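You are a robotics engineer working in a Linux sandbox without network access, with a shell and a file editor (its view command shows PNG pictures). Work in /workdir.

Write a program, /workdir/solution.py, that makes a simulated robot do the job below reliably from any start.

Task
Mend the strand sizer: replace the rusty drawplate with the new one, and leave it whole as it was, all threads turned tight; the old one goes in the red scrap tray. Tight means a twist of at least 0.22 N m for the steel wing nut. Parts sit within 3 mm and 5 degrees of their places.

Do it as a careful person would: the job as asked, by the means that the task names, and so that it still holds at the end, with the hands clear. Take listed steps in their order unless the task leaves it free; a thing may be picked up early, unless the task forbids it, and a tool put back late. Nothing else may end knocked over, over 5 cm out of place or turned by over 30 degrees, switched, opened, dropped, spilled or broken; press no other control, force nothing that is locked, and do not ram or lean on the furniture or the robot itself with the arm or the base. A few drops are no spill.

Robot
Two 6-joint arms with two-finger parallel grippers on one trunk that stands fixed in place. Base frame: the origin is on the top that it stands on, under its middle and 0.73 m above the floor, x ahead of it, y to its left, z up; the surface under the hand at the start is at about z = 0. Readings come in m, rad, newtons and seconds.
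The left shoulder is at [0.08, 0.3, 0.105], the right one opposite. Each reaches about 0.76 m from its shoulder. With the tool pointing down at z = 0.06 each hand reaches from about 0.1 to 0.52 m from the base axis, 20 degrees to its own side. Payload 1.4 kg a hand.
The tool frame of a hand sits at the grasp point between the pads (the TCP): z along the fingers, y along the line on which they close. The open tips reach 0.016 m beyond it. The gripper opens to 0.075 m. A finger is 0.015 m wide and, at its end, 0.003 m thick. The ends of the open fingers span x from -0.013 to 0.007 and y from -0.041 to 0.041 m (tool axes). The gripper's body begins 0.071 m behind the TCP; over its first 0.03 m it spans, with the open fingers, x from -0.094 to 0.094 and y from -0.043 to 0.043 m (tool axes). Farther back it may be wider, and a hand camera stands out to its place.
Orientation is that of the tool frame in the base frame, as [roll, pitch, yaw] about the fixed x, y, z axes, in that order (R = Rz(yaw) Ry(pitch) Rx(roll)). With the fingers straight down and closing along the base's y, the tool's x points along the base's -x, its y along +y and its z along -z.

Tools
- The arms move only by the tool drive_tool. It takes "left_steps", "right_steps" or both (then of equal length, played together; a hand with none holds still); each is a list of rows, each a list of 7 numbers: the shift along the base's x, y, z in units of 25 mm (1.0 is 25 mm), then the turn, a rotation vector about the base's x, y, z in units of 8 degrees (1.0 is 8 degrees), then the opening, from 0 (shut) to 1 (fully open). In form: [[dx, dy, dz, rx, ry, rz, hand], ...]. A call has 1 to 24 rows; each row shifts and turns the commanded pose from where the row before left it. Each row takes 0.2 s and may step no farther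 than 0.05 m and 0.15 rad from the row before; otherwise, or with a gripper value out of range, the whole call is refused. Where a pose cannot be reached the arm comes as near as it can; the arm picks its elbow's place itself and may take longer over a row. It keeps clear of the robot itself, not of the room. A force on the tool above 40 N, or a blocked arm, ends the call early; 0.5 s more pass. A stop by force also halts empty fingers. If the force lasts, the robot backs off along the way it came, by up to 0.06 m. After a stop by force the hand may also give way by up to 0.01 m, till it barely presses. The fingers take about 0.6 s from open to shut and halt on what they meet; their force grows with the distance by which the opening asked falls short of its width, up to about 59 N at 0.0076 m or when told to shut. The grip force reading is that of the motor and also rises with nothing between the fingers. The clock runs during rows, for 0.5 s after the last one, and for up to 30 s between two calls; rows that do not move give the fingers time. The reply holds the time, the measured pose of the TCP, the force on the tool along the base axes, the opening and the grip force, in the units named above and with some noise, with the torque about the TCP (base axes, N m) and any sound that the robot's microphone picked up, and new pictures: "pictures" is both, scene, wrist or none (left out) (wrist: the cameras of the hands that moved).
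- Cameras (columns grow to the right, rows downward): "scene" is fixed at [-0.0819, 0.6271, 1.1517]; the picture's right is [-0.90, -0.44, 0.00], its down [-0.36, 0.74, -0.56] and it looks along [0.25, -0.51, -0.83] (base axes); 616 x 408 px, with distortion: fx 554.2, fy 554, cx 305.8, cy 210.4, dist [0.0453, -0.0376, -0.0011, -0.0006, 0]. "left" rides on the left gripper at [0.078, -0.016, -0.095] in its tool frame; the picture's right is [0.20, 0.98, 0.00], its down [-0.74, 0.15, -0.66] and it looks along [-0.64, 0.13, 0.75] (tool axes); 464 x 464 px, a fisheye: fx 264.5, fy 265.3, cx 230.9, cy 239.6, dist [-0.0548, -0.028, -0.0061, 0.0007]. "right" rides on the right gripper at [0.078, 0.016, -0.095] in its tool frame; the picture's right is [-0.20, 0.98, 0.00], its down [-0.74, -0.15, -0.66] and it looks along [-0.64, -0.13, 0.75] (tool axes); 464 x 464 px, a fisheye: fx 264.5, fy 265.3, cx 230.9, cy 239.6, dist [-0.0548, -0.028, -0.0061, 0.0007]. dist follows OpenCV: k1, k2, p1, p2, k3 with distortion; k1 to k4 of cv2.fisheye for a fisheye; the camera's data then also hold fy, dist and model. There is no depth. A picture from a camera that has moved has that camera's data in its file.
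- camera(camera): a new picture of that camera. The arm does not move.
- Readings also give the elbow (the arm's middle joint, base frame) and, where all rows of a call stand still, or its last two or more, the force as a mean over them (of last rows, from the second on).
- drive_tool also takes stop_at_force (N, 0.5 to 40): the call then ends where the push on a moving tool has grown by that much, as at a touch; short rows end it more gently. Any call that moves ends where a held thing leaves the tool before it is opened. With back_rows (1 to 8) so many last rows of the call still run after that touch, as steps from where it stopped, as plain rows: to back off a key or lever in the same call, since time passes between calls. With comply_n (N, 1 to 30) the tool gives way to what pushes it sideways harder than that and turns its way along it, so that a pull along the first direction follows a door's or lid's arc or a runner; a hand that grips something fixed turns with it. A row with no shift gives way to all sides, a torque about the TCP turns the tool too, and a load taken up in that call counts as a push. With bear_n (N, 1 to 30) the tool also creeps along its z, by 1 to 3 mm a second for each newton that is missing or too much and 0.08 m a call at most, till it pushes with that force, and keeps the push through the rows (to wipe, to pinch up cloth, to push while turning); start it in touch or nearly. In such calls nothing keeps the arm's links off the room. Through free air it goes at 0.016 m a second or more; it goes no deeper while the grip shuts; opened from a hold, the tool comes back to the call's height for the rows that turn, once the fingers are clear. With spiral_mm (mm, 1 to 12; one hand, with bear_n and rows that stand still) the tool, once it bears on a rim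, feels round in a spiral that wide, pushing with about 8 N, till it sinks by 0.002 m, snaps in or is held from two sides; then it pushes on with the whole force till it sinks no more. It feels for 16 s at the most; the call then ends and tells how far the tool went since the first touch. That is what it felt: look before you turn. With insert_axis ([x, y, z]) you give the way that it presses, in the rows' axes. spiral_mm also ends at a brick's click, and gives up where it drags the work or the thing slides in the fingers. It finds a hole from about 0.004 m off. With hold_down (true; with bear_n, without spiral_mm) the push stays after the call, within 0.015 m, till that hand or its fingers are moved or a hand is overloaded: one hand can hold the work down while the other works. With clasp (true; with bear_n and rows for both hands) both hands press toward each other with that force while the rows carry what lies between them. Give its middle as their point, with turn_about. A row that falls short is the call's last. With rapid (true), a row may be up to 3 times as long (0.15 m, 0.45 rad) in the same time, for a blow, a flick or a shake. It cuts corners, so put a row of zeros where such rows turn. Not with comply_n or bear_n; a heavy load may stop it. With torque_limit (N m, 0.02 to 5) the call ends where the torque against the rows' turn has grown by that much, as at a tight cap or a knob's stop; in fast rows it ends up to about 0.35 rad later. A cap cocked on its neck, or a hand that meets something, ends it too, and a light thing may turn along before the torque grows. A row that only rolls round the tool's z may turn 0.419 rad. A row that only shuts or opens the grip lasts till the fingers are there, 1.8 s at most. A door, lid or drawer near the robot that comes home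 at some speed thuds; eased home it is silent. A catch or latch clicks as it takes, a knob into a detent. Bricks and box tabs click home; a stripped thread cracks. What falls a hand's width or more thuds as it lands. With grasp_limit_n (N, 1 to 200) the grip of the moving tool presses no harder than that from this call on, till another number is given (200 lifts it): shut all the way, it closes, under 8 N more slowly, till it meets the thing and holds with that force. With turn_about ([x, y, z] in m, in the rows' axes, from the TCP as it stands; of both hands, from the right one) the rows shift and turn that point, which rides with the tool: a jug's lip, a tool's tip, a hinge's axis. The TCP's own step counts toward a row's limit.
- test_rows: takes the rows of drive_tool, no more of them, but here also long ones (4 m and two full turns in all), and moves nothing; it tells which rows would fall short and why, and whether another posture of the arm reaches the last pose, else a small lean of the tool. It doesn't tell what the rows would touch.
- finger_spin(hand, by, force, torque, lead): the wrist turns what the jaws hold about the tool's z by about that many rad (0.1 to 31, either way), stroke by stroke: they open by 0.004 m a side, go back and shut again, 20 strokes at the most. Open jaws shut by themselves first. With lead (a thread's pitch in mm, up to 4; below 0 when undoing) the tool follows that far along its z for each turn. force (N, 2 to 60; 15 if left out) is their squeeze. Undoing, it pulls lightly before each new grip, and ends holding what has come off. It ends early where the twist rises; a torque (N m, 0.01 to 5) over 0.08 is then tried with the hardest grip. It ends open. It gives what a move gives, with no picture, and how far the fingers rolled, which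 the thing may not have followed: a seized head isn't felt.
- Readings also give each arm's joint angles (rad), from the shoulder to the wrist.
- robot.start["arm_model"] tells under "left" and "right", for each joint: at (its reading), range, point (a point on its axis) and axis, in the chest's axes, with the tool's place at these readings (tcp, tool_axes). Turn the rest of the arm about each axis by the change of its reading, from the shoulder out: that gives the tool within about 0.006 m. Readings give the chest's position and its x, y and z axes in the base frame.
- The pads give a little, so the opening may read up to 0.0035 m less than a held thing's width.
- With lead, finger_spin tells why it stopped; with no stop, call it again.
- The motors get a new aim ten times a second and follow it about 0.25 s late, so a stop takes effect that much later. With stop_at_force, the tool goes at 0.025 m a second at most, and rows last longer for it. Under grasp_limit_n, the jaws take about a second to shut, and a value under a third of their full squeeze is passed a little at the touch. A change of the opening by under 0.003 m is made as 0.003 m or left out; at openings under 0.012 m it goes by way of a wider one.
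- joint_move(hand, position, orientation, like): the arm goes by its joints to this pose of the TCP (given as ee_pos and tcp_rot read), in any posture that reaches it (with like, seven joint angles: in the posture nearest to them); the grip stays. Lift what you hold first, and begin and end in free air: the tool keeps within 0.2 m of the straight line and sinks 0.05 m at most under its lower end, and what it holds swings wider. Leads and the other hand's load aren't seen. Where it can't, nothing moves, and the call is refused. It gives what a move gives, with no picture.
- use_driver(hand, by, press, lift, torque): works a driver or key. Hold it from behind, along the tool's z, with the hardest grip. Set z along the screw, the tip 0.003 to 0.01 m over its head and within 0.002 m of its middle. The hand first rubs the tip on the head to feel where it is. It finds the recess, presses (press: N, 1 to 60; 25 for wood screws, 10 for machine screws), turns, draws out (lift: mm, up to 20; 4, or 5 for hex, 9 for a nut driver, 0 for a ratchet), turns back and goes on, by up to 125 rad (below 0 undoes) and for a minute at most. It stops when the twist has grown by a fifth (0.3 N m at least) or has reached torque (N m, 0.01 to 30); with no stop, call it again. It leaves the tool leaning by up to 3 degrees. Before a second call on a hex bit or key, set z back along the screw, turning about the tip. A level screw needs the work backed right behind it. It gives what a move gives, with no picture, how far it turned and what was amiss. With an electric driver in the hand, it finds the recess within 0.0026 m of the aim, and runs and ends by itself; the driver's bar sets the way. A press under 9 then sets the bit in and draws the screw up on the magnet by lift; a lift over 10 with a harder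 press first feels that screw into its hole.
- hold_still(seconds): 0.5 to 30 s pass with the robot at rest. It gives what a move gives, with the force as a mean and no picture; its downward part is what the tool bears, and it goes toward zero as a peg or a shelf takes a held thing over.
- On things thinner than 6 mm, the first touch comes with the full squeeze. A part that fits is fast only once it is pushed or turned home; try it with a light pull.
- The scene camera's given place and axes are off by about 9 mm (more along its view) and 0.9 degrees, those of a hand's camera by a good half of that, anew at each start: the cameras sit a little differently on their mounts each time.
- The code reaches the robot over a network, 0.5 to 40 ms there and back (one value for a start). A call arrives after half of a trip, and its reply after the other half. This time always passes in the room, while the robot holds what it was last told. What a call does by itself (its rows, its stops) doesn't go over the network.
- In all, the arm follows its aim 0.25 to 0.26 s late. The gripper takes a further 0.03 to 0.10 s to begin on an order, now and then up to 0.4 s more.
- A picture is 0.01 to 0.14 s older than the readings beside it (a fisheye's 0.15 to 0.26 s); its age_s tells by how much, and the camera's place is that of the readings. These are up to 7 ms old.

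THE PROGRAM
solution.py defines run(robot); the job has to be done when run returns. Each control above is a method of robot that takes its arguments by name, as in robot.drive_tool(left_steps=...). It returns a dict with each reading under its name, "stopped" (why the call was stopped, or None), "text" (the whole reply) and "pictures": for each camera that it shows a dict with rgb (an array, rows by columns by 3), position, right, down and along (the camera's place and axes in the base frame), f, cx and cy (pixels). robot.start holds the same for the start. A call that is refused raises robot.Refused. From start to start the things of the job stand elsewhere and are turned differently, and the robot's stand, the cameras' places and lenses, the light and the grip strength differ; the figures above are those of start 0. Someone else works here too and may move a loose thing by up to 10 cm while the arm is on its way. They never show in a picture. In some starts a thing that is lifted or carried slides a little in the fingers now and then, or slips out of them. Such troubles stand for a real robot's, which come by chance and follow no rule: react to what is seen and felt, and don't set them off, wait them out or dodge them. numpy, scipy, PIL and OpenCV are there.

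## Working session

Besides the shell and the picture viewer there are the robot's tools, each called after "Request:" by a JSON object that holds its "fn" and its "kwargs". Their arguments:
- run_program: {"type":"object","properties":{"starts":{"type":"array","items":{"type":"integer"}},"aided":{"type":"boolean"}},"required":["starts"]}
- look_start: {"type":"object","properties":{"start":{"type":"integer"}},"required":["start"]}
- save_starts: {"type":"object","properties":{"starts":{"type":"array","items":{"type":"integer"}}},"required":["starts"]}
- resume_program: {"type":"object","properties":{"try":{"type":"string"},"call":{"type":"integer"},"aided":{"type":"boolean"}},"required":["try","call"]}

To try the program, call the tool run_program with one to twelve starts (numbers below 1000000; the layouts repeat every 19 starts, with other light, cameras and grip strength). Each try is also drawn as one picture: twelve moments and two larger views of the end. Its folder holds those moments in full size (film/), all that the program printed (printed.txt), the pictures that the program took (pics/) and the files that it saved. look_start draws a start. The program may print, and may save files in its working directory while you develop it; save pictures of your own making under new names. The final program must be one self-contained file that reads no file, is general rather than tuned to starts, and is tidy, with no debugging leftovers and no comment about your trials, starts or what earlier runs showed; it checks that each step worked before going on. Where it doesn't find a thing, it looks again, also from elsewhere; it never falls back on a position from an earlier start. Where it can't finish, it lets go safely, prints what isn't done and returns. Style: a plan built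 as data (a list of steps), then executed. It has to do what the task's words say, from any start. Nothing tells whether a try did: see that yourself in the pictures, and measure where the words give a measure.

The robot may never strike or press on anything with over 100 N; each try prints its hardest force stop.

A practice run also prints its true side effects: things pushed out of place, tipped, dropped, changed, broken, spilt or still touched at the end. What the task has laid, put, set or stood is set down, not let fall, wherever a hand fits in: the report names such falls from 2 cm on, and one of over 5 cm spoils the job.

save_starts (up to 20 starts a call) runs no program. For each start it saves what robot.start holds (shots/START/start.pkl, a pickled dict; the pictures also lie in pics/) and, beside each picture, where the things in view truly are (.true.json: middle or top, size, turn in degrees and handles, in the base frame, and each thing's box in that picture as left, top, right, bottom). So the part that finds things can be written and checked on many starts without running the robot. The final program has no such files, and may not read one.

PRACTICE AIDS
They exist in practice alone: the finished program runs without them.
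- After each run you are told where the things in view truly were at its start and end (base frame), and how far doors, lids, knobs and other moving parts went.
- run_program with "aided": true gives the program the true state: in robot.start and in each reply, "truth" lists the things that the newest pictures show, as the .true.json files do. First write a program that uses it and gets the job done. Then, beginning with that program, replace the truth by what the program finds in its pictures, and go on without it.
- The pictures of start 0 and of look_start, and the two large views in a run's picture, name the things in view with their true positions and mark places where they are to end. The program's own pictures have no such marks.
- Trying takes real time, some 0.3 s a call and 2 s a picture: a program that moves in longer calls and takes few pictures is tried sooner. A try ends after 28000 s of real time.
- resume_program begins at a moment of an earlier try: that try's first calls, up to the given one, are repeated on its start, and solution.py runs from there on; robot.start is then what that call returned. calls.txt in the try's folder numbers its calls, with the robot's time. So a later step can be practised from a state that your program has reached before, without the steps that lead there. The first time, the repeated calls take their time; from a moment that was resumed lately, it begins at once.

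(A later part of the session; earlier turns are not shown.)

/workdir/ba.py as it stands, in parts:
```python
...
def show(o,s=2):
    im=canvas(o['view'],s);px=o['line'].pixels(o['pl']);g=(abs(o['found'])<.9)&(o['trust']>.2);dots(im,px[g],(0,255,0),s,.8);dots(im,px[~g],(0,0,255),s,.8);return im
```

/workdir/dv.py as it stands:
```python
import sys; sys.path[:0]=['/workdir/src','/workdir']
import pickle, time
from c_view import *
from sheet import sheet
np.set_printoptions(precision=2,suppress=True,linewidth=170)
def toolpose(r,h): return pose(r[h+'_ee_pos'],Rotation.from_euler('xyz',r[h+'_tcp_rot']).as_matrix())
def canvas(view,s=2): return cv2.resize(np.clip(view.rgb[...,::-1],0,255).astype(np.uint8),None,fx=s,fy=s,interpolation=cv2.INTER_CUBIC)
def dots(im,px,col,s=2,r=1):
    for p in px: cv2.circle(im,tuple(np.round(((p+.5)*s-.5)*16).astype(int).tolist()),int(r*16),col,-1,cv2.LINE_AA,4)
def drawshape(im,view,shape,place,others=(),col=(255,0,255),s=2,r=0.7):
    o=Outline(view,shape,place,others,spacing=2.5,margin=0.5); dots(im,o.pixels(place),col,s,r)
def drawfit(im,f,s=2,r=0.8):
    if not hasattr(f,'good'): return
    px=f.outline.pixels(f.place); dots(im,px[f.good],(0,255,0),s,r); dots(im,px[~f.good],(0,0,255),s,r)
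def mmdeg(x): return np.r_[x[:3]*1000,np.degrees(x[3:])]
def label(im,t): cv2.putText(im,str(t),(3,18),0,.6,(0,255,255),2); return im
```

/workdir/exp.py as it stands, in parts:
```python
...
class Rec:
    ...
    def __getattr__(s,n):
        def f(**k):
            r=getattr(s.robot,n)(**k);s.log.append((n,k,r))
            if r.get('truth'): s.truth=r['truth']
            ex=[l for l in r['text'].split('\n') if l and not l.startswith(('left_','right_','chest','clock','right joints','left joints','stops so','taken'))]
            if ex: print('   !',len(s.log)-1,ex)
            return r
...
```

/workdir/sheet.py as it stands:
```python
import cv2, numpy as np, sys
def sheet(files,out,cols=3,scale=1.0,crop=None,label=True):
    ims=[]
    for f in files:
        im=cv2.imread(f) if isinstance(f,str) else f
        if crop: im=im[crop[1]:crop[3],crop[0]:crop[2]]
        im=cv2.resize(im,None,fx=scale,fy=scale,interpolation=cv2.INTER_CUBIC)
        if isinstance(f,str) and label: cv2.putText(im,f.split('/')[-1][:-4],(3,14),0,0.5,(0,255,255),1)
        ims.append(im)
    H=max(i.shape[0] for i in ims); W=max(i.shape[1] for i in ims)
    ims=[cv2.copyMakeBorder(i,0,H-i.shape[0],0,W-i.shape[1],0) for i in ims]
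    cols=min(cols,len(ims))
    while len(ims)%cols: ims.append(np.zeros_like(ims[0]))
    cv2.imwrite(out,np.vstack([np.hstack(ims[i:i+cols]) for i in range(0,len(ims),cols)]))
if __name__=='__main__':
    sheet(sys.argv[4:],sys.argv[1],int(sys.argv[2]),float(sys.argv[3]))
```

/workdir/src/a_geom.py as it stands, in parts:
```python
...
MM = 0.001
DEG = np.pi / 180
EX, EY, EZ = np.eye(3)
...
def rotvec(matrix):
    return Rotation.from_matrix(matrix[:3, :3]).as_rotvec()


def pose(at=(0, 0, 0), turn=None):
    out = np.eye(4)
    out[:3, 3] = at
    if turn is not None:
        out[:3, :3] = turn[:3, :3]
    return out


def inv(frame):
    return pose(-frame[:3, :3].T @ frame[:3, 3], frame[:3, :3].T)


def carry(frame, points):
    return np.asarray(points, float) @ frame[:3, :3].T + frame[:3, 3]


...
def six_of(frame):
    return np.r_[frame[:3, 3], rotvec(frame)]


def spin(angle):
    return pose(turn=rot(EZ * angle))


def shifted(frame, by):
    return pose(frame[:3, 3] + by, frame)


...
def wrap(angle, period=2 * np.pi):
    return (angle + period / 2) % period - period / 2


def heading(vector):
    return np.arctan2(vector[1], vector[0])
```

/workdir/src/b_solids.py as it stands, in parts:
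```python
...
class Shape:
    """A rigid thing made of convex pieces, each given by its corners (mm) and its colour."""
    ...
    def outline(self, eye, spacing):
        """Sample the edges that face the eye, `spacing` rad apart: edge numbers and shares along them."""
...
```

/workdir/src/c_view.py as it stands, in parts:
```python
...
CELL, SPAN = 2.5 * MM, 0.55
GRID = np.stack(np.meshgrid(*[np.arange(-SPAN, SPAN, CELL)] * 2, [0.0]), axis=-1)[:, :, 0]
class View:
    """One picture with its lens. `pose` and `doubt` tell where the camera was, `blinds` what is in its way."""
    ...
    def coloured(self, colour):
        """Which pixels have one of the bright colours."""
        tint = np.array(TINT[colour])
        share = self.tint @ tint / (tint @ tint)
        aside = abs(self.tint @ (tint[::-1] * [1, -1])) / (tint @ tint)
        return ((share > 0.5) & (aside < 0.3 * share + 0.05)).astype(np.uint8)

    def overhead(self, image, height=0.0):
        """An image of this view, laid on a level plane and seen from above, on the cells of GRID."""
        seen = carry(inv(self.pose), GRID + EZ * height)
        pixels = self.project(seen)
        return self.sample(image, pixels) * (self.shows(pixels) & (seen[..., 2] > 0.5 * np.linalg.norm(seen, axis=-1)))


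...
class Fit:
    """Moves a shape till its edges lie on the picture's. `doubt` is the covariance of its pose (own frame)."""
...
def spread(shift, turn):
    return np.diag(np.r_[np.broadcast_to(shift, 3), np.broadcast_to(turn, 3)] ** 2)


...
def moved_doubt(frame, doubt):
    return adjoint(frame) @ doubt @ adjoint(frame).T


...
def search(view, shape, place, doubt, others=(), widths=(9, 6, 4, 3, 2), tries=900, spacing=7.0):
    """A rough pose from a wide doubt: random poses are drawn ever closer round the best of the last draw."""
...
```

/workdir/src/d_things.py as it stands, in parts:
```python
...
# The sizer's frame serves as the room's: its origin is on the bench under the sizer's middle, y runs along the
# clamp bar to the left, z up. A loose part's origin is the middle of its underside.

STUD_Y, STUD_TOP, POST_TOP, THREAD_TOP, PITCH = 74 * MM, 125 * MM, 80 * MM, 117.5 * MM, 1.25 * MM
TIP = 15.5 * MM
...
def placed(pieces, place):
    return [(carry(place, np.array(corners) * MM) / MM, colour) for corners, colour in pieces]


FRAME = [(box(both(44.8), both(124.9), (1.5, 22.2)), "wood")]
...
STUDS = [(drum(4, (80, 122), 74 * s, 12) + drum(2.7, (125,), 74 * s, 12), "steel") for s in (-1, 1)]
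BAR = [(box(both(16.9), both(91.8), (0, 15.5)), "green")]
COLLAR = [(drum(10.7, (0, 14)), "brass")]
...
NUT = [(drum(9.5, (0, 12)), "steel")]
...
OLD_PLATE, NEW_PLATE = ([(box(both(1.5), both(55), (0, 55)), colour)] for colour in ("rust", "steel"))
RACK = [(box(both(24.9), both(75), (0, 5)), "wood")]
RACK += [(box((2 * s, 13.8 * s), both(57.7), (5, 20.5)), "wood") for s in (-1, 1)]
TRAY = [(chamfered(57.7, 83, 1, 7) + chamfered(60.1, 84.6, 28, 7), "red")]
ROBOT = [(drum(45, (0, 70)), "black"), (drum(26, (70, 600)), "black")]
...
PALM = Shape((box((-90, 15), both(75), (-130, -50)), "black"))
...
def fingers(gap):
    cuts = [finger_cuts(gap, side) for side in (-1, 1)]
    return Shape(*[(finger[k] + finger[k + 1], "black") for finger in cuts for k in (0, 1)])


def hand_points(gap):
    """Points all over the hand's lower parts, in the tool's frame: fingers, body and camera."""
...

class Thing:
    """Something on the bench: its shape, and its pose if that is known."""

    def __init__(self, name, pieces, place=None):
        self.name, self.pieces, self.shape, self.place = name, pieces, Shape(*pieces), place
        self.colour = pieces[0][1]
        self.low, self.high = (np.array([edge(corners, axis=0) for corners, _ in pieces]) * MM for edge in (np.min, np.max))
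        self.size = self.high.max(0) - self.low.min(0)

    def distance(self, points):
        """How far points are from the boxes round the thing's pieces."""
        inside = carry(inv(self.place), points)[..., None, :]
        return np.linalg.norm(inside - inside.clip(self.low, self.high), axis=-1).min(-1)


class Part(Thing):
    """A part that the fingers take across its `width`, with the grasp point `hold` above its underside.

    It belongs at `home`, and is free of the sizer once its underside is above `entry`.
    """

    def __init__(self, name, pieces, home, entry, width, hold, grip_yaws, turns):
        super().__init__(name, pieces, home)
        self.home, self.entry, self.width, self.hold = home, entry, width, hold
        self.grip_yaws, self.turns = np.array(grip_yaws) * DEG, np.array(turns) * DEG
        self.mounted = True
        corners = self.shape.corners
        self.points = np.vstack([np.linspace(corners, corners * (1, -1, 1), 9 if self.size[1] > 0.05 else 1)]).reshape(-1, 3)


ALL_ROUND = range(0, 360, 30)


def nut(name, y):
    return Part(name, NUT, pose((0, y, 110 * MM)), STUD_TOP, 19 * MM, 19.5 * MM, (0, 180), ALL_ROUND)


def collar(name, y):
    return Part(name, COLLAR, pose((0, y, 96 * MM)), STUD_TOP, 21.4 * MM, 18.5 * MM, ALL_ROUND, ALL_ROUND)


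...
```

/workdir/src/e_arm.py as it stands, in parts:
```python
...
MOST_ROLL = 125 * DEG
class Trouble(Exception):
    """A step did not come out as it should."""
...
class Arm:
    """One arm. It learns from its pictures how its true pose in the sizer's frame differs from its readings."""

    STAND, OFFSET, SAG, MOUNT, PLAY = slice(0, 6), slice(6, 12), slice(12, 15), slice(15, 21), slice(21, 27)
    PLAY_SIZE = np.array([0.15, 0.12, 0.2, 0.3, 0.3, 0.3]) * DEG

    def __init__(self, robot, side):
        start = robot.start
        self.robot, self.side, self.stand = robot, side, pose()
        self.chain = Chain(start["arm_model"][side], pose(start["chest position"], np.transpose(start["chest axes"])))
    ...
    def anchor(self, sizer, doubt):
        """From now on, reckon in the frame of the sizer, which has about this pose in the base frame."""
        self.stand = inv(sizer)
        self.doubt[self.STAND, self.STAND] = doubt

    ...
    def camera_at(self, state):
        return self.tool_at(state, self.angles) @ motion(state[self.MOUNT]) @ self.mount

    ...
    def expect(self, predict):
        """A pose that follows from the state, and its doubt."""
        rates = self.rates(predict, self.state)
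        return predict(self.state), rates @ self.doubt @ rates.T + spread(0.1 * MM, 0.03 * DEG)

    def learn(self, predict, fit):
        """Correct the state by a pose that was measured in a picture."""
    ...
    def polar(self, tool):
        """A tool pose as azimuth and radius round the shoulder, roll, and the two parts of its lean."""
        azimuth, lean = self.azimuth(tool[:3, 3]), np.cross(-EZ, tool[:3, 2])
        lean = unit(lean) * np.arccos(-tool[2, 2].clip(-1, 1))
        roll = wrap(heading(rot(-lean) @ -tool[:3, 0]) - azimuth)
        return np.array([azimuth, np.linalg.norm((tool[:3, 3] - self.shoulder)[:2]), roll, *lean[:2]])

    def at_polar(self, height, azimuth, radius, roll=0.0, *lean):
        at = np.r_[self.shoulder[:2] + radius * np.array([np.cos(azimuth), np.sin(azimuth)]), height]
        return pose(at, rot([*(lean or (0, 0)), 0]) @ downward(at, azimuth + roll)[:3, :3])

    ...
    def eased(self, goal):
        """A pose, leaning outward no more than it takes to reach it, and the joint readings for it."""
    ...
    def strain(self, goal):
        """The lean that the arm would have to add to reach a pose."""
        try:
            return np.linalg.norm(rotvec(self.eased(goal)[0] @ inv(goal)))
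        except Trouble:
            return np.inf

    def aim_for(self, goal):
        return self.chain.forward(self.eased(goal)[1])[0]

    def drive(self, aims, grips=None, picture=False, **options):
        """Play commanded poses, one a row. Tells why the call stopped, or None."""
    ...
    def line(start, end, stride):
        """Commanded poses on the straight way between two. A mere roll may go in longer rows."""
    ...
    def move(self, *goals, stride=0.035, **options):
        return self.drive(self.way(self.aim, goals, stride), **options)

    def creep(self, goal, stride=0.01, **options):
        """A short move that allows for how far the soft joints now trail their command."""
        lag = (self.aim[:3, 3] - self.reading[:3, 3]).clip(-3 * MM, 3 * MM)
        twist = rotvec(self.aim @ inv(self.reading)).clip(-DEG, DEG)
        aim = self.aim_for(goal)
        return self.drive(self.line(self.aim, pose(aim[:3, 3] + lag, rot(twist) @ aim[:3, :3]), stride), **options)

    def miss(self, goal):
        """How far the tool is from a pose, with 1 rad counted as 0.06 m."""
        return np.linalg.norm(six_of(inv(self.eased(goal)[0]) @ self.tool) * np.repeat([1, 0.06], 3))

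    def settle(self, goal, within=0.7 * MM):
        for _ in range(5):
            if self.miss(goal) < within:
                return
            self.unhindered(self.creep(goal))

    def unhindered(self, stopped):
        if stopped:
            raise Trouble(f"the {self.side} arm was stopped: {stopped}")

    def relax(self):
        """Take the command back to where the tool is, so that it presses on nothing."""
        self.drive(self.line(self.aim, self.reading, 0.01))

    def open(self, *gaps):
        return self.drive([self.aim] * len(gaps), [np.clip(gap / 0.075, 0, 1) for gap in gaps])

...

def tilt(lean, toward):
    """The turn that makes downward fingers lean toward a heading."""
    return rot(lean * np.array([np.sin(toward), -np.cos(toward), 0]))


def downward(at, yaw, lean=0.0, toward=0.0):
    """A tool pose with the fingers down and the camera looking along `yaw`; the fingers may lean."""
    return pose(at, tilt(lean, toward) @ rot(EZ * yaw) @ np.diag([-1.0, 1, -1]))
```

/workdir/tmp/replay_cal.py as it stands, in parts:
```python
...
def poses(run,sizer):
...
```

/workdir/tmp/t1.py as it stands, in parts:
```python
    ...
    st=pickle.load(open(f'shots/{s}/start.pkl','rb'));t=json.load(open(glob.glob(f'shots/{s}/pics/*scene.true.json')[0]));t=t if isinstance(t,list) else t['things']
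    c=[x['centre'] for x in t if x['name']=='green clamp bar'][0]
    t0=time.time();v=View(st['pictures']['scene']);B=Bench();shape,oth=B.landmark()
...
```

```bash
cd /workdir && python3 - <<'E'
p='src/d_things.py';s=open(p).read()
a=s.index('class Thing:')
s=s[:a]+'''class Thing:
    """Something on the bench: its shape, and its pose if that is known."""

    def __init__(self, name, pieces, place=None):
        self.name, self.pieces, self.shape, self.place = name, pieces, Shape(*pieces), place
        self.colour = pieces[0][1]
        self.low, self.high = (np.array([edge(corners, axis=0) for corners, _ in pieces]) * MM for edge in (np.min, np.max))
        self.size = self.high.max(0) - self.low.min(0)

    def distance(self, points):
        """How far points are from the boxes round the thing's pieces."""
        inside = carry(inv(self.place), points)[..., None, :]
        return np.linalg.norm(inside - inside.clip(self.low, self.high), axis=-1).min(-1)


class Part(Thing):
    """A part that belongs at `home`, and is free of the sizer once its underside is above `entry`.

    The fingers take it across its `width`, at one of its `grasps`: poses of the tool in the part's frame.
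    """

    def __init__(self, name, pieces, home, entry, width, grasps):
        super().__init__(name, pieces, pose(home))
        self.home, self.entry, self.width, self.grasps = pose(home), entry, width, grasps
        self.opening = width + 21 * MM
        self.mounted, self.round = True, self.size.max() < 0.06
        corners = self.shape.corners
        self.points = np.linspace(corners, corners * (1, -1, 1), 1 if self.round else 9).reshape(-1, 3)


def grasps_across(hold):
    """Grasps across a long part: at its middle or a little aside, upright or leaning along it."""
    return [downward((0, -way * aside * MM, hold), way * np.pi / 2, lean * DEG, way * np.pi / 2)
            for way in (-1, 1) for aside in (0, 15) for lean in (0, 5, 10, 15)]


def nut(name, y):
    grasps = [downward(EZ * 19.5 * MM, yaw) for yaw in (0, np.pi)]
    return Part(name, NUT, (0, y, 110 * MM), STUD_TOP, 19 * MM, grasps)


def collar(name, y):
    grasps = [downward(EZ * 18.5 * MM, yaw * DEG) for yaw in range(0, 360, 30)]
    return Part(name, COLLAR, (0, y, 96 * MM), STUD_TOP, 21.4 * MM, grasps)


def bar(name):
    return Part(name, BAR, (0, 0, POST_TOP), STUD_TOP, 34 * MM, grasps_across(19.5 * MM))


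def plate(name, pieces):
    return Part(name, pieces, (0, 0, 24.3 * MM), POST_TOP, 3 * MM, grasps_across(50 * MM))
'''
open(p,'w').write(s)

p='src/e_arm.py';s=open(p).read()
a=s.index('def tilt(lean');tail=s[a:];s=s[:a].rstrip()+'\n'
open(p,'w').write(s)
open('src/a_geom.py','a').write('\n\n'+tail)
E
cat > src/f_bench.py <<'E'
from e_arm import *  # dev


# ---------------------------------------------------------------- what is known of the bench

def on_top(shift, turn, rise=0.3 * MM):
    """The doubt of a thing that stands on a level top."""
    return spread(np.array([shift, shift, rise]), np.array([0.2 * DEG, 0.2 * DEG, turn]))


def upright(place):
    return pose(place[:3, 3]) @ spin(heading(place[:3, 0]))


def at_cells(cells, points):
    """The values of a map of the bench under these points."""
    index = np.round((points[..., :2] + SPAN) / CELL).astype(int).clip(0, len(cells) - 1)
    return cells[index[..., 1], index[..., 0]]


def bare_cells(view):
    """The cells that show nothing but the bench's plain top."""
    level = cv2.GaussianBlur(view.rgb.mean(2), (0, 0), 1.0)
    grey = np.linalg.norm(view.tint, axis=2) < 0.13
    near = view.overhead(level * grey)[np.linalg.norm(GRID, axis=2) < 0.2]
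    if (near > 60).sum() < 200:
        return np.zeros(GRID.shape[:2], bool)
    usual = np.median(near[near > 60])
    ripple = cv2.morphologyEx(level, cv2.MORPH_GRADIENT, np.ones((3, 3), np.uint8))
    plain = grey & (level > 0.6 * usual) & (level < 1.3 * usual) & (ripple < 0.14 * usual)
    flat = view.overhead(plain.astype(np.uint8)) * (np.linalg.norm(GRID - view.pose[:3, 3], axis=2) < 2.2 * view.pose[2, 3])
    return cv2.morphologyEx(flat, cv2.MORPH_OPEN, np.ones((9, 9), np.uint8)) > 0


def patches(view, mask, height):
    """The patches of a mask, laid on a level plane: the middle, the long axis (as y) and the sides of each."""
    flat = cv2.morphologyEx(view.overhead(mask, height), cv2.MORPH_CLOSE, np.ones((3, 3), np.uint8))
    for contour in cv2.findContours(flat, cv2.RETR_EXTERNAL, cv2.CHAIN_APPROX_SIMPLE)[0]:
        middle, sides, angle = cv2.minAreaRect(contour)
        yaw = wrap(angle * DEG + (sides[0] > sides[1]) * np.pi / 2, np.pi)
        yield pose([*(np.array(middle) * CELL - SPAN), 0]) @ spin(yaw), (np.sort(sides) + 1) * CELL


def sighting(view, shape, place, doubt, others, wide=False):
    """Fit a shape near a pose on the bench. The fit's `found` is the pose at which it is seen."""
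    seen = inv(view.pose) @ place
    doubt = doubt + moved_doubt(inv(seen), view.doubt)
    others = view.blinds + [(other.shape, inv(view.pose) @ other.place) for other in others]
    fit = Fit(view, shape, search(view, shape, seen, doubt, others) if wide else seen, doubt, others)
    fit.found = view.pose @ fit.place
    return fit


def best_of(fits, least):
    return max((fit for fit in fits if fit.match >= least and fit.count >= 15), key=lambda fit: fit.match, default=None)


def spot(view, shape, colour, height, size, others=(), least=0.6):
    """Look for a shape anywhere in a picture, starting from the patches of a colour that have about this size."""
    guesses = [(abs(np.log(sides / size)).sum(), place) for place, sides in patches(view, view.coloured(colour), height)
               if 0.45 * size[1] < sides[1] < 1.6 * size[1] + 0.02 and 0.4 * size[0] < sides[0] < 2.5 * size[0] + 0.02
               and not any(other.colour == colour and other.distance(place[:3, 3]) < 8 * MM for other in others)]
    return best_of((sighting(view, shape, place, on_top(4 * MM + 0.05 * size[1], 6 * DEG), others, wide=True)
                    for _, place in sorted(guesses, key=lambda guess: guess[0])[:3]), least)


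class Bench:
    """Where the things are, in the sizer's frame, and which cells of the bench were seen bare."""

    def __init__(self):
        self.sizer, self.robot = Thing("sizer", FRAME + STUDS), Thing("robot", ROBOT, pose())
        self.tray, self.rack = Thing("scrap tray", TRAY), Thing("plate rack", RACK)
        parts = [nut("right wing nut", -STUD_Y), nut("left wing nut", STUD_Y), collar("right collar", -STUD_Y),
                 collar("left collar", STUD_Y), bar("clamp bar"), plate("rusty plate", OLD_PLATE),
                 plate("new plate", NEW_PLATE)]
        self.parts = {part.name: part for part in parts}
        self.new = self.parts["new plate"]
        self.new.place, self.new.mounted, self.racked = None, False, True
        self.bare = np.zeros(GRID.shape[:2], bool)

    def things(self, *but):
        things = [self.sizer, self.tray, self.rack, *self.parts.values()] if self.sizer.place is not None else []
        return [thing for thing in things if thing.place is not None and thing not in but]

    def landmark(self):
        """The sizer with the parts on it that cannot turn, as one shape, and all other things."""
        fixed = [part for part in self.parts.values() if part.mounted and part.pieces is not NUT]
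        pieces = [piece for part in fixed for piece in placed(part.pieces, part.place)]
        return Shape(*self.sizer.pieces, *pieces), self.things(self.sizer, *fixed)

    def clearance(self, points, *but):
        return min(thing.distance(points).min() for thing in [self.robot, *self.things(*but)])

    def charted(self):
        """The cells of which it is known what stands there."""
        near = [thing.distance(GRID + EZ * thing.low[0, 2]) < 30 * MM for thing in self.things() if thing.place[2, 3] < 0.01]
        return np.any([cv2.dilate(self.bare.astype(np.uint8), np.ones((5, 5), np.uint8)), *near], axis=0)

    def elbow_room(self, reserved):
        """How far each cell is from all that is not bare bench, or too close to a loose part."""
        free = self.bare & (self.robot.distance(GRID) > 15 * MM)
        for thing in self.things() + reserved:
            if thing.place[2, 3] < 0.01:
                free &= thing.distance(GRID) > (30 * MM if isinstance(thing, Part) else 5 * MM)
        return cv2.distanceTransform(free.astype(np.uint8), cv2.DIST_L2, 5) * CELL

    # ---- seeing

    @staticmethod
    def know_fingers(arm, view):
        """Learn from the fingers in a picture how the camera sits on the hand."""
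        (hand, doubt), shape = arm.expect(arm.hand_at), fingers(arm.gap)
        fit = Fit(view, shape, search(view, shape, hand, doubt, [(PALM, hand)], tries=400), doubt, [(PALM, hand)])
        if fit.match > 0.6:
            arm.learn(arm.hand_at, fit)

    def look(self, arm):
        """Take a hand picture, and learn from it where the hand is and how it holds its load."""
        view = arm.picture()
        if arm.gap > 0.07:
            self.know_fingers(arm, view)
        view.blinds = [(fingers(arm.gap), arm.hand), (PALM, arm.hand)]
        if arm.load:
            self.feel(arm, view)
            view.blinds.append((arm.load.shape, arm.hand @ arm.held))
        view.pose, view.doubt = arm.expect(arm.camera_at)
        if self.sizer.place is not None:
            self.locate(arm, view)
            self.bare |= bare_cells(view)
        return view

    def locate(self, arm, view):
        shape, others = self.landmark()
        unsure = np.trace(view.doubt[:3, :3]) > (4 * MM) ** 2
        for wide in (True,) if unsure else (False, True):
            fit = sighting(view, shape, pose(), spread(0.5 * MM, 0.2 * DEG), others, wide)
            view.located = fit.match > 0.6 and fit.count > 60
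            if view.located:
                arm.learn(lambda state: inv(arm.camera_at(state)), fit)
                view.pose, view.doubt = arm.expect(arm.camera_at)
            if view.located or len(fit.outline.points) < 70:
                return

    @staticmethod
    def feel(arm, view):
        """See how the load sits in the fingers."""
        part, seen = arm.load, arm.hand @ arm.held
        for scale in (1, 4):
            doubt = moved_doubt(inv(arm.held), spread(np.array([scale, 0.5, scale]) * MM, np.array([0.5, scale, 1]) * DEG))
            start = search(view, part.shape, seen, doubt, view.blinds) if scale > 1 else seen
            fit = Fit(view, part.shape, start, doubt, view.blinds, spacing=2.5)
            view.felt = fit.match > 0.55 and fit.count > 20
            if view.felt:
                arm.held = inv(arm.hand) @ fit.place
                return

    def outfit(self, thing):
        """What to look for to find a thing, and what else is about: the rack and its plate count as one."""
        if self.racked and thing in (self.rack, self.new):
            return self.rack, Shape(*RACK, *placed(NEW_PLATE, RACKED)), self.things(self.rack, self.new)
        return thing, thing.shape, self.things(thing)

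    def note(self, thing, fit):
        if fit:
            thing.place = upright(fit.found)
            if self.racked and thing is self.rack:
                self.new.place = thing.place @ RACKED
        return fit is not None

    def follow(self, view, thing):
        """Look for a thing about where it was."""
        thing, shape, others = self.outfit(thing)
        for wide in (False, True):
            doubt = on_top(8 * MM, 6 * DEG, 3 * MM) if wide else on_top(2 * MM, 2 * DEG, MM)
            if self.note(thing, best_of([sighting(view, shape, thing.place, doubt, others, wide)], 0.6)):
                return True
        return False

    def find(self, view, thing):
        """Look for a thing anywhere in a picture."""
        thing, shape, others = self.outfit(thing)
        return self.note(thing, spot(view, shape, thing.colour, 0.6 * thing.size[2], np.sort(thing.size[:2]), others))

    def follow_nut(self, view, part, turns=range(0, 180, 15)):
        """See how a nut stands on its stud."""
        doubt = on_top(0.3 * MM, 8 * DEG, 2 * MM)
        fit = best_of((sighting(view, part.shape, part.place @ spin(turn * DEG), doubt, self.things(part)) for turn in turns), 0.5)
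        if fit:
            part.place = pose([*part.home[:2, 3], fit.found[2, 3]], upright(fit.found))
        return fit is not None
E
python3 - <<'E'
p='/workdir/src/d_things.py';s=open(p).read()
s=s.replace('''TRAY = [''','''RACKED = pose(EZ * 6 * MM)
TRAY = [''')
open(p,'w').write(s)
E
cat > src/g_job.py <<'E'
from f_bench import *  # dev


# ---------------------------------------------------------------- moving about

REST_HEIGHT, REST_RADIUS, REST_AZIMUTH = 0.165, 0.2, 10 * DEG


def swept(tools, gap, load=None, held=None):
    """Points all over a hand and its load, at each of these tool poses."""
    points = np.vstack([hand_points(gap)] + ([carry(held, load.points)] if load else []))
    return np.vstack([carry(tool, points) for tool in tools])


class Mover:
    """Takes the hands about the bench, one at a time, and looks for things."""

    def __init__(self, robot):
        self.robot, self.bench = robot, Bench()
        self.arms = [Arm(robot, side) for side in ("right", "left")]
        self.scene = None

    def travel(self, arm, goal):
        for other in self.arms:
            if other is not arm and not other.resting:
                self.rest(other)
        self.go(arm, goal)

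    def go(self, arm, goal):
        """Go up, round the shoulder and down to a pose, no higher than it takes to keep clear of all things."""
        def room(*tools):
            return self.bench.clearance(swept(tools, arm.gap, arm.load, arm.held), arm.load)

        arm.resting, start = False, arm.tool
        ends = arm.polar(start), arm.polar(goal)
        way, roll = np.linalg.norm((goal - start)[:2, 3]), abs(ends[1][2] - ends[0][2])
        stations = np.linspace(*ends, 2 + int(max(way / 0.025, roll / 0.4)))
        wanted = min(12 * MM, 0.8 * room(start, goal))
        for height in max(start[2, 3], goal[2, 3]) + np.arange(0, 0.16, 0.008):
            path = [arm.eased(arm.at_polar(height, *station))[0] for station in stations]
            if height > 0.18 or room(*path) >= wanted:
                break
        legs = [path[:1]] if height > start[2, 3] + 4 * MM else []
        legs += [path[1:], [goal]] if height > goal[2, 3] + 4 * MM else [[*path[1:-1], goal]]
        for leg in legs:
            arm.unhindered(arm.move(*leg, stride=0.026 if arm.load else 0.035))

    def rest(self, arm, roll=0.0):
        azimuth = heading(arm.stand[:3, 0]) + REST_AZIMUTH * (1 if arm.side == "left" else -1)
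        self.go(arm, arm.at_polar(REST_HEIGHT, azimuth, REST_RADIUS, roll))
        arm.resting = True

    def scene_view(self):
        view = View(self.robot.camera(camera="scene")["pictures"]["scene"])
        if self.scene is not None:
            view.pose, view.doubt = self.scene, spread(2 * MM, 0.1 * DEG)
        return view

    def sweep(self, arm):
        """Pictures from a resting hand, from the robot's middle round to straight ahead."""
        for roll in (110, 65, 20):
            self.rest(arm, roll * DEG * (1 if arm.side == "right" else -1))
            yield self.bench.look(arm)

    def views(self):
        """Pictures of the whole bench, from one place after another."""
        for arm in self.arms:
            if not arm.resting:
                self.rest(arm)
        yield self.scene_view()
        for arm in self.arms:
            yield from self.sweep(arm)

    def find(self, thing, view=None):
        """Find a thing anywhere in a picture, or else anywhere on the bench."""
        if not (view and self.bench.find(view, thing) or any(self.bench.find(view, thing) for view in self.views())):
            raise Trouble(f"the {thing.name} is nowhere to be seen")

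    def find_sizer(self):
        bench = self.bench
        for view in self.views():
            fit = spot(view, bench.landmark()[0], "green", 94 * MM, bench.parts["clamp bar"].size[:2], least=0.25)
            if fit:
                eye, seen = view.pose[:3, 3], fit.found[:3, 3]
                sizer = pose(eye + (seen - eye) * eye[2] / (eye[2] - seen[2]), upright(fit.found))
                for arm in self.arms:
                    arm.anchor(sizer, on_top(20 * MM, 2 * DEG, 2 * MM))
                bench.sizer.place, bench.robot.place = pose(), inv(sizer)
                if not view.fisheye:
                    self.scene = view.pose = inv(sizer) @ view.pose
                    bench.bare |= bare_cells(view)
                return
        raise Trouble("the sizer is nowhere to be seen")

    def survey(self):
        """Find the sizer, the tray, the rack with the new plate, and the bench's bare places."""
        bench = self.bench
        if bench.sizer.place is None:
            for arm in self.arms:
                bench.know_fingers(arm, View(self.robot.start["pictures"][arm.side]))
            self.find_sizer()
        for arm in self.arms:
            for view in self.sweep(arm):
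                for thing in (bench.rack, bench.tray):
                    if thing.place is None:
                        bench.find(view, thing)
        for thing in (bench.rack, bench.tray):
            if thing.place is None:
                self.find(thing)


# ---------------------------------------------------------------- taking and placing parts

class Handler(Mover):
    """Takes parts, and sets them down on the bench or into their places."""

    def choose(self, part, *places):
        """The arm and the grasp that serve best to take a part and to bring it to these places."""
        charted = self.bench.charted()

        def cost(arm, grasp):
            first = part.place @ grasp
            roll, points = abs(arm.polar(first)[2]), swept([first], part.opening)
            room = self.bench.clearance(points, part)
            if roll > MOST_ROLL - 5 * DEG or room < 0.5 * MM:
                return np.inf
            tools = [place @ grasp for place in places]
            tools = [first] + [arm.at_polar(tool[2, 3], *arm.polar(tool)[:2]) if part.round else tool for tool in tools]
            return (sum(4 * arm.strain(tool) + 0.3 * arm.polar(tool)[1] for tool in tools) + 0.01 * roll
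                    + np.arccos(-grasp[2, 2]) + 3 * abs(grasp[1, 3])
                    + 20 * max(0, 12 * MM - room) + (not part.mounted) * (1 - at_cells(charted, points).mean()))

        least, arm, grasp = min(((cost(arm, grasp), arm, grasp) for arm in self.arms for grasp in part.grasps),
                                key=lambda option: option[0])
        if least == np.inf:
            raise Trouble(f"no hand gets at the {part.name}")
        return arm, grasp

    @staticmethod
    def above(part, grasp):
        """How far the hand has to be above a grasp for its fingertips to clear the part and its stud."""
        top = max(part.size[2], STUD_TOP - part.place[2, 3] if part.mounted and part.round else 0)
        return EZ * (top - grasp[2, 3] + TIP + 10 * MM)

    def reach_for(self, arm, part, grasp):
        """Bring the open fingers round a part, steering by pictures."""
        self.travel(arm, shifted(part.place @ grasp, self.above(part, grasp)))
        arm.open(part.opening)
        for rise, within in ((self.above(part, grasp), 2 * MM), (0, MM)):
            view = self.bench.look(arm)
            if not (part.mounted or self.bench.follow(view, part)):
                self.find(part, view)
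                raise Trouble(f"the {part.name} was not where it had been")
            arm.settle(shifted(part.place @ grasp, rise), within)
            if np.any(rise):
                arm.unhindered(arm.creep(shifted(part.place @ grasp, EZ * 2 * MM), 12 * MM, stop_at_force=25))

    def grip(self, arm, part):
        arm.open(part.width + 4 * MM, max(part.width - 9 * MM, 0))
        if not -4.5 * MM < arm.gap - part.width < 2 * MM:
            raise Trouble(f"the fingers did not close on the {part.name}")

    def lift(self, arm, part):
        """Draw a gripped part straight up till it is free, and see that it has come along."""
        rise = max((part.entry if part.mounted else 0) + 5 * MM - part.place[2, 3], 0.022)
        arm.load, arm.held = part, inv(arm.tool) @ part.place
        part.place, part.mounted = None, False
        self.bench.racked &= part is not self.bench.new
        arm.unhindered(arm.creep(shifted(arm.tool, EZ * rise), 8 * MM, stop_at_force=30))
        self.bench.look(arm)

    def take(self, part, *places):
        """The arm that holds a part, after taking it if none does."""
        for arm in self.arms:
            if arm.load is part:
                return arm
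        arm, grasp = self.choose(part, *places)
        self.reach_for(arm, part, grasp)
        self.grip(arm, part)
        self.lift(arm, part)
        return arm

    def lower(self, arm, tool, beyond=5 * MM):
        """Go down to a pose and a little beyond, till the load bears. Tells how far above the pose that was."""
        near = shifted(tool, EZ * 5 * MM)
        if arm.tool[2, 3] > near[2, 3] + 3 * MM:
            arm.creep(near, 8 * MM, stop_at_force=18)
        if not arm.reply["stopped"]:
            arm.creep(shifted(tool, -EZ * beyond), 2 * MM, stop_at_force=8)
        if arm.reply["stopped"] and "force" not in arm.reply["stopped"]:
            arm.unhindered(arm.reply["stopped"])
        return arm.tool[2, 3] - tool[2, 3]

    def release(self, arm, place, mounted):
        """Let go of a load that stands at this place, and draw the hand up clear of it."""
        part, grasp = arm.load, inv(arm.held)
        arm.relax()
        arm.open(part.width + 4 * MM, part.opening)
        arm.load, part.place, part.mounted = None, place, mounted
        arm.unhindered(arm.move(shifted(arm.tool, self.above(part, grasp)), stride=0.015))

    def parking(self, arm, part, held, reserved=()):
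        """A bare place for a part, close to the sizer, with room for the hand."""
        bench = self.bench
        room, charted = bench.elbow_room(list(reserved)), bench.charted()
        cells = GRID[::4, ::4].reshape(-1, 3)
        radius = np.linalg.norm((cells - arm.shoulder)[:, :2], axis=1)
        cells = cells[(at_cells(room, cells) > 25 * MM) & (radius > 0.16) & (radius < 0.4)]
        options = []
        for yaw in np.arange(-180, 180, 30 if part.round else 15) * DEG:
            least = at_cells(room, cells[:, None] + carry(spin(yaw), part.points)).min(1)
            hand = swept([spin(yaw) @ inv(held)], part.opening)
            known = at_cells(charted, cells[:, None] + hand).all(1)
            cost = np.linalg.norm(cells - part.home[:3, 3] * (1, 1, 0), axis=1) - 2 * least.clip(0, 0.04)
            for at, value in zip(cells[known & (least > 12 * MM)], cost[known & (least > 12 * MM)]):
                roll = abs(wrap(yaw + heading(-inv(held)[:3, 0]) - arm.azimuth(at)))
                if roll < 100 * DEG:
                    options.append((value + 0.01 * roll, pose(at) @ spin(yaw)))
        for _, place in sorted(options, key=lambda option: option[0]):
            tools = [shifted(place @ inv(held), EZ * rise) for rise in (0, 0.03)]
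            if bench.clearance(swept(tools, part.opening), part) > 18 * MM and not any(map(arm.strain, tools)):
                return place
        raise Trouble(f"there is no bare place for the {part.name}")

    def park(self, arm):
        """Set the load down on the bench. The bar's place is kept free for it."""
        part, bar, reserved = arm.load, self.bench.parts["clamp bar"], []
        if bar.mounted:
            porter, grasp = self.choose(bar, self.freed(bar))
            reserved = [copy(bar)]
            reserved[0].place = self.parking(porter, bar, inv(grasp))
        place = self.parking(arm, part, arm.held, reserved)
        self.travel(arm, shifted(place @ inv(arm.held), EZ * 0.02))
        self.bench.look(arm)
        arm.settle(shifted(place @ inv(arm.held), EZ * 0.015), 2 * MM)
        if self.lower(arm, place @ inv(arm.held), 8 * MM) > 6 * MM:
            self.bench.bare &= np.linalg.norm(GRID - place[:3, 3], axis=2) > part.size.max()
            raise Trouble(f"something is in the way of the {part.name}")
        self.release(arm, upright(arm.tool @ arm.held), False)
        self.bench.follow(self.bench.look(arm), part)

    @staticmethod
    def freed(part, by=4 * MM):
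        """A part's place straight above its home, just free of the sizer."""
        return pose([*part.home[:2, 3], part.entry + by])

    def aim(self, arm, place):
        """The tool pose that brings the load to a place. A round part keeps its turn."""
        if arm.load.round:
            place = pose(place[:3, 3], upright(arm.tool @ arm.held))
        return place @ inv(arm.held)

    def insert(self, arm, seat, roll=0.0):
        """Bring the load over its place, line it up by pictures and lower it till it is seated."""
        part = arm.load
        over = self.freed(part, 9 * MM) @ inv(arm.held)
        self.travel(arm, arm.at_polar(over[2, 3], *arm.polar(over)[:2], roll) if part.round else over)
        for rise, within in ((6 * MM, MM), (3 * MM, 0.5 * MM)):
            self.bench.look(arm)
            arm.settle(self.aim(arm, self.freed(part, rise)), within)
        if self.lower(arm, self.aim(arm, self.freed(part, -3 * MM)), 3 * MM) > MM:
            raise Trouble(f"the {part.name} did not go in")
        if self.lower(arm, self.aim(arm, seat)) > 2 * MM:
            raise Trouble(f"the {part.name} stuck on its way down")


# ---------------------------------------------------------------- the steps of the job

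STROKE_END = 90 * DEG


class Job(Handler):

    def take_off(self, part):
        self.park(self.take(part, self.freed(part)))

    def put_on(self, part):
        arm = self.take(part, self.freed(part), part.home)
        self.insert(arm, part.home)
        self.release(arm, part.home, True)
        self.bench.look(arm)

    def scrap(self, part):
        """Stand the plate in the tray, and let it sink flat against a finger."""
        tray = self.bench.tray
        stand = pose((-24 * MM, 0, 4 * MM))
        arm = self.take(part, self.freed(part), tray.place @ stand)
        self.travel(arm, shifted(tray.place @ stand, EZ * 0.04) @ inv(arm.held))
        view = self.bench.look(arm)
        if not self.bench.follow(view, tray):
            self.find(tray, view)
            raise Trouble("the tray was not where it had been")
        arm.settle(shifted(tray.place @ stand, EZ * 0.03) @ inv(arm.held), 2 * MM)
        if self.lower(arm, tray.place @ stand @ inv(arm.held), 8 * MM) > 6 * MM:
            raise Trouble("the plate did not reach the tray's floor")
        arm.relax()
        start, across, tips = arm.tool, tray.place[:3, 0], inv(arm.held)[2, 3] - TIP
        aims, gaps = [], []
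        for lean in np.arange(0, 91, 6) * DEG:
            top = part.size[2] * np.array([np.sin(lean), np.cos(lean)])
            height = np.clip(top[1] - 20 * MM, 6 * MM, tips)
            gap = 12 * MM + 63 * MM * np.sin(lean) ** 2
            aims.append(arm.aim_for(shifted(start, across * (top[0] + 2 * MM - gap / 2) * (lean > 0) + EZ * (height - tips))))
            gaps.append(gap / 0.075)
        arm.load = None
        arm.unhindered(arm.drive([aim for aim in aims for _ in range(2)], [gap for gap in gaps for _ in range(2)]))
        arm.unhindered(arm.move(shifted(arm.tool, EZ * 0.06), stride=0.015))
        self.bench.look(arm)

    # ---- the wing nuts

    @staticmethod
    def on_nut(arm, part, roll):
        at = carry(part.place, part.grasps[0][:3, 3])
        return arm.at_polar(at[2], *arm.polar(pose(at))[:2], roll)

    def roll(self, arm, part, to, gripped, **options):
        """Roll the hand round a stud. A gripped nut goes along, and up or down its thread."""
        start, height = arm.polar(arm.tool)[2], part.place[2, 3]
        lead = PITCH / (2 * np.pi) * gripped
        rolls = np.linspace(start, to, 1 + int(np.ceil(abs(to - start) / 0.39)))[1:]
        goals = [shifted(self.on_nut(arm, part, roll), EZ * lead * (roll - start)) for roll in rolls]
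        stopped = arm.move(*goals, **options)
        turned = (arm.polar(arm.tool)[2] - start) * gripped
        part.place = shifted(part.place @ spin(turned), EZ * lead * turned)
        return stopped

    def regrip(self, arm, part, roll):
        """Open wide, roll back over the wings and take the hub again."""
        arm.open(part.width + 6 * MM, 64 * MM)
        arm.unhindered(self.roll(arm, part, roll, False))
        self.grip(arm, part)

    def wing_roll(self, arm, part, way):
        """The roll at which the fingers lie along the wings, at the start of a stroke this way round."""
        roll = heading(part.place[:3, 0]) - arm.azimuth(part.place[:3, 3])
        return wrap(roll + way * 30 * DEG, np.pi) - way * 30 * DEG

    def take_hub(self, part, way):
        """Take a nut that is on its stud by its hub."""
        arm = min(self.arms, key=lambda arm: arm.polar(part.place)[1])
        over = self.above(part, part.grasps[0])
        self.travel(arm, shifted(self.on_nut(arm, part, 0), over))
        if not self.bench.follow_nut(self.bench.look(arm), part):
            raise Trouble(f"the {part.name} cannot be made out")
        roll = self.wing_roll(arm, part, way)
        arm.unhindered(arm.move(shifted(self.on_nut(arm, part, roll / 2), over), shifted(self.on_nut(arm, part, roll), over)))
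        arm.open(64 * MM)
        self.bench.look(arm)
        arm.unhindered(arm.creep(shifted(self.on_nut(arm, part, roll), EZ * 2 * MM), 12 * MM, stop_at_force=25))
        self.bench.follow_nut(self.bench.look(arm), part, (0,))
        arm.settle(self.on_nut(arm, part, self.wing_roll(arm, part, way)), MM)
        self.grip(arm, part)
        return arm

    def comes_off(self, arm):
        """Whether the gripped nut follows a light pull."""
        start, aim = arm.tool, arm.aim
        arm.creep(shifted(start, EZ * 7 * MM), 3.5 * MM)
        if arm.tool[2, 3] - start[2, 3] > 4 * MM:
            return True
        arm.drive(arm.line(arm.aim, aim, 7 * MM))
        return False

    def unscrew(self, part):
        if part.mounted:
            arm = self.take_hub(part, 1)
            for stroke in range(20):
                stopped = self.roll(arm, part, STROKE_END, True, torque_limit=0.35)
                if (stopped or part.place[2, 3] > THREAD_TOP - 2 * MM) and self.comes_off(arm):
                    part.place = shifted(part.place, EZ * 6 * MM)
                    self.lift(arm, part)
                    break
                arm.unhindered(stopped)
                self.regrip(arm, part, -STROKE_END)
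            else:
                raise Trouble(f"the {part.name} does not come off")
        self.park(self.take(part))

    def screw_on(self, part):
        if part.mounted:
            arm = self.take_hub(part, -1)
        else:
            arm = self.take(part, self.freed(part))
            start = pose([*part.home[:2, 3], THREAD_TOP])
            self.insert(arm, start, STROKE_END)
            arm.relax()
            part.place, part.mounted, arm.load = pose(start[:3, 3], upright(arm.tool @ arm.held)), True, None
        for stroke in range(20):
            if self.roll(arm, part, -STROKE_END, True, torque_limit=0.3):
                break
            self.regrip(arm, part, STROKE_END)
        else:
            raise Trouble(f"the {part.name} does not get tight")
        self.tighten(arm, part)
        arm.relax()
        arm.open(part.width + 6 * MM, 64 * MM)
        arm.unhindered(arm.move(shifted(arm.tool, self.above(part, part.grasps[0])), stride=0.015))
        self.bench.follow_nut(self.bench.look(arm), part)

    def tighten(self, arm, part):
        """Turn on in small steps till the twist is well over what is asked."""
        slack = arm.torque[2]
        for step in range(1, 16):
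            aim = arm.aim @ spin(4 * DEG)
            arm.unhindered(arm.drive([aim] * 3))
            if arm.torque[2] - slack > 0.45:
                return
        raise Trouble(f"the {part.name} does not get tight")

    def withdraw(self):
        for arm in self.arms:
            self.rest(arm)


PLAN = [
    ("survey", None),
    ("unscrew", "right wing nut"),
    ("unscrew", "left wing nut"),
    ("take_off", "left collar"),
    ("take_off", "right collar"),
    ("take_off", "clamp bar"),
    ("scrap", "rusty plate"),
    ("put_on", "new plate"),
    ("put_on", "clamp bar"),
    ("put_on", "right collar"),
    ("put_on", "left collar"),
    ("screw_on", "left wing nut"),
    ("screw_on", "right wing nut"),
    ("withdraw", None),
]
E
sed -i '1i from copy import copy\n' src/a_geom.py
cat > dev.py <<'E'
"""dev harness: runs PLAN steps with checkpoints, logs and overlays"""
from dv import *
import os, traceback, g_job, f_bench, c_view
from g_job import *
SKIP=('left_','right_','chest','clock','right joints','left joints','stops so','taken')
class Rec:
    def __init__(s,robot,n0=0): s.robot=robot;s.start=robot.start;s.Refused=robot.Refused;s.log=[('start',{},robot.start)];s.truth=robot.start.get('truth');s.n=n0;s.clock=0
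    def __getattr__(s,n):
        def f(**k):
            r=getattr(s.robot,n)(**k);s.n+=1;s.log.append((n,k,{a:b for a,b in r.items() if a!='pictures' or KEEP}));s.clock=r.get('clock',s.clock)
            if r.get('truth'): s.truth=r['truth']
            ex=[l for l in r['text'].split('\n') if l and not l.startswith(SKIP)]
            if ex and n!='camera': print('   !',s.n,ex)
            return r
        return f
KEEP=False
G=dict(R=None,fits=[],view=None,job=None,origin=None)
_fit=Fit.__init__
def fit_init(self,view,*a,**k):
    _fit(self,view,*a,**k);self.view=view;G['fits'].append(self)
Fit.__init__=fit_init
def flush():
    v=G['view']
    if v is None: return
    im=canvas(v,2);best={}
    for f in G['fits']:
        if f.view is v and hasattr(f,'good'):
            k=len(f.outline.view.size)*0+f.nplanes
            if k not in best or f.match>=best[k].match: best[k]=f
    for f in best.values(): drawfit(im,f)
    cv2.imwrite(f'v{v.n:04d}.jpg',label(im,f'{v.n} '+' '.join(f'{f.match:.2f}/{f.count}' for f in best.values())))
    G['fits']=[];G['view']=None
def fit_init2(self,view,shape,*a,**k):
    self.nplanes=len(shape.planes);fit_init(self,view,shape,*a,**k)
Fit.__init__=fit_init2
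_pic=Arm.picture
def picture(self):
    flush();r=self.robot.camera(camera=self.side)['pictures'][self.side];v=View(r);v.n=G['R'].n;G['view']=v;v.shot=r;return v
Arm.picture=picture
_sv=Mover.scene_view
def scene_view(self):
    flush();v=_sv(self);v.n=G['R'].n;G['view']=v;return v
Mover.scene_view=scene_view
_look=Bench.look
def look(self,arm):
    t0=arm.tool;h0=arm.held;v=_look(self,arm)
    s=f'  look {v.n} {arm.side} tool {arm.tool[:3,3]*1000} located {getattr(v,"located",None)} jump {np.r_[(arm.tool-t0)[:3,3]*1000,np.degrees(rotvec(arm.tool@inv(t0)))]}'
    if arm.load: s+=f'\n       felt {getattr(v,"felt",None)} held {arm.held[:3,3]*1000} change {mmdeg(six_of(inv(h0)@arm.held))} at {mmdeg(six_of(arm.tool@arm.held))}'
    print(s);truth()
    os.makedirs('views',exist_ok=True)
    pickle.dump(dict(shot=v.shot,pose=v.pose,doubt=v.doubt,hand=arm.hand,gap=arm.gap,side=arm.side,load=arm.load and arm.load.name,held=arm.held,
        places={t.name:t.place for t in self.things()},mounted={p.name:p.mounted for p in self.parts.values()},truth=G['R'].truth,origin=G['origin']),open(f'views/{v.n:04d}.pkl','wb'))
    return v
Bench.look=look
def truth():
    R=G['R']
    if not R.truth: return
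    if G['origin'] is None:
        c=[t['centre'] for t in R.truth if t['name']=='green clamp bar']
        if c: G['origin']=np.array([c[0][0],c[0][1],0])
    if G['origin'] is None: return
    now={(t['name'][-9:],*np.round((np.array(t['centre'])-G['origin'])*1000).astype(int).tolist(),t['yaw'],t['tilt']) for t in R.truth if 'centre' in t}
    seen=G.setdefault('seen',set());new=now-seen;seen|=now
    if new: print('       truth',sorted(new))
def traced(cls,name,show=lambda s,a,r:''):
    old=getattr(cls,name)
    def f(self,*a,**k):
        r=old(self,*a,**k);print(f'  {name} #{G["R"].n} t={G["R"].clock}',show(self,a,r));return r
    setattr(cls,name,f)
def st(arm): return f'tool {arm.tool[:3,3]*1000} roll {np.degrees(arm.polar(arm.tool)[2]):.0f} lag {(arm.reading-arm.aim)[:3,3]*1000} F {arm.force} Tz {arm.torque[2]:.2f} gap {arm.gap*1000:.1f}'
traced(Handler,'choose',lambda s,a,r:f'{a[0].name} {r[0].side} {r[1][:3,3]*1000} lean {np.degrees(np.arccos(-r[1][2,2])):.0f} yaw {np.degrees(heading(-r[1][:3,0])):.0f}')
traced(Handler,'parking',lambda s,a,r:f'{a[1].name} {mmdeg(six_of(r))}')
traced(Handler,'lower',lambda s,a,r:f'above {r*1000:.1f} '+st(a[0]))
traced(Handler,'grip',lambda s,a,r:st(a[0]))
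traced(Mover,'go',lambda s,a,r:st(a[0]))
traced(Job,'roll',lambda s,a,r:f'{r} z {a[1].place[2,3]*1000:.1f} '+st(a[0]))
traced(Job,'comes_off',lambda s,a,r:f'{r} '+st(a[0]))
traced(Job,'tighten',lambda s,a,r:st(a[0]))
traced(Arm,'settle',lambda s,a,r:f'miss {s.miss(a[0])*1000:.1f} '+st(s))
for nm in ('follow','find','follow_nut'): traced(Bench,nm,lambda s,a,r:f'{a[1].name} {r} '+(f'{mmdeg(six_of(a[1].place))}' if a[1].place is not None else ''))
def save(job,name):
    rs=[(a,a.robot,a.reply) for a in job.arms];R=job.robot;job.robot=None
    for a,_,r in rs: a.robot=None;a.reply={k:v for k,v in r.items() if k!='pictures'}
    pickle.dump((job,R.n,G['origin']),open(name,'wb'));job.robot=R
    for a,_,r in rs: a.robot=R;a.reply=r
def load(name,robot):
    job,n,G['origin']=pickle.load(open(name,'rb'));R=Rec(robot,n);job.robot=R
    fresh=Bench()
    for old,new in zip([job.bench.sizer,job.bench.robot,job.bench.tray,job.bench.rack,*job.bench.parts.values()],[fresh.sizer,fresh.robot,fresh.tray,fresh.rack,*fresh.parts.values()]):
        keep={k:v for k,v in old.__dict__.items() if k in('place','mounted')};old.__dict__.update(new.__dict__);old.__dict__.update(keep)
    for a in job.arms: a.robot=R
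    return job,R
def run_steps(robot,first=0,last=99,ck=None,extra=None):
    sys.stdout=open('out.txt','w',buffering=1);t0=time.time()
    if ck: job,R=load(f'/workdir/runs/{ck}/ck{first}.pkl',robot)
    else: R=Rec(robot);job=None
    G['R']=R;truth()
    try:
        job=job or Job(R)
        if extra: extra(job,R)
        else:
          for i,(step,name) in list(enumerate(PLAN))[first:last]:
            print(f'== {i} {step} {name} call {R.n} t={R.clock} real {time.time()-t0:.0f}')
            if hasattr(job,'attempt'):
                if not job.attempt(step,name): break
            else: getattr(job,step)(*([job.bench.parts[name]] if name else []))
            save(job,f'ck{i+1}.pkl');print(f'   checkpoint {i+1} at call {R.n}',file=sys.__stdout__)
    except Exception as e:
        traceback.print_exc(file=sys.stdout);print('FAILED',repr(e),file=sys.__stdout__)
    finally:
        flush();print('real',time.time()-t0,'cpu',time.process_time());pickle.dump(R.log,open('log.pkl','wb'));sys.stdout=sys.__stdout__
        if job: save(job,'end.pkl')
E
cat > solution.py <<'E'
import sys; sys.path.insert(0,'/workdir')
import dev
def run(robot): dev.run_steps(robot,0,2)
E
python3 -c "import dev"
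```

```text
(no output)
```

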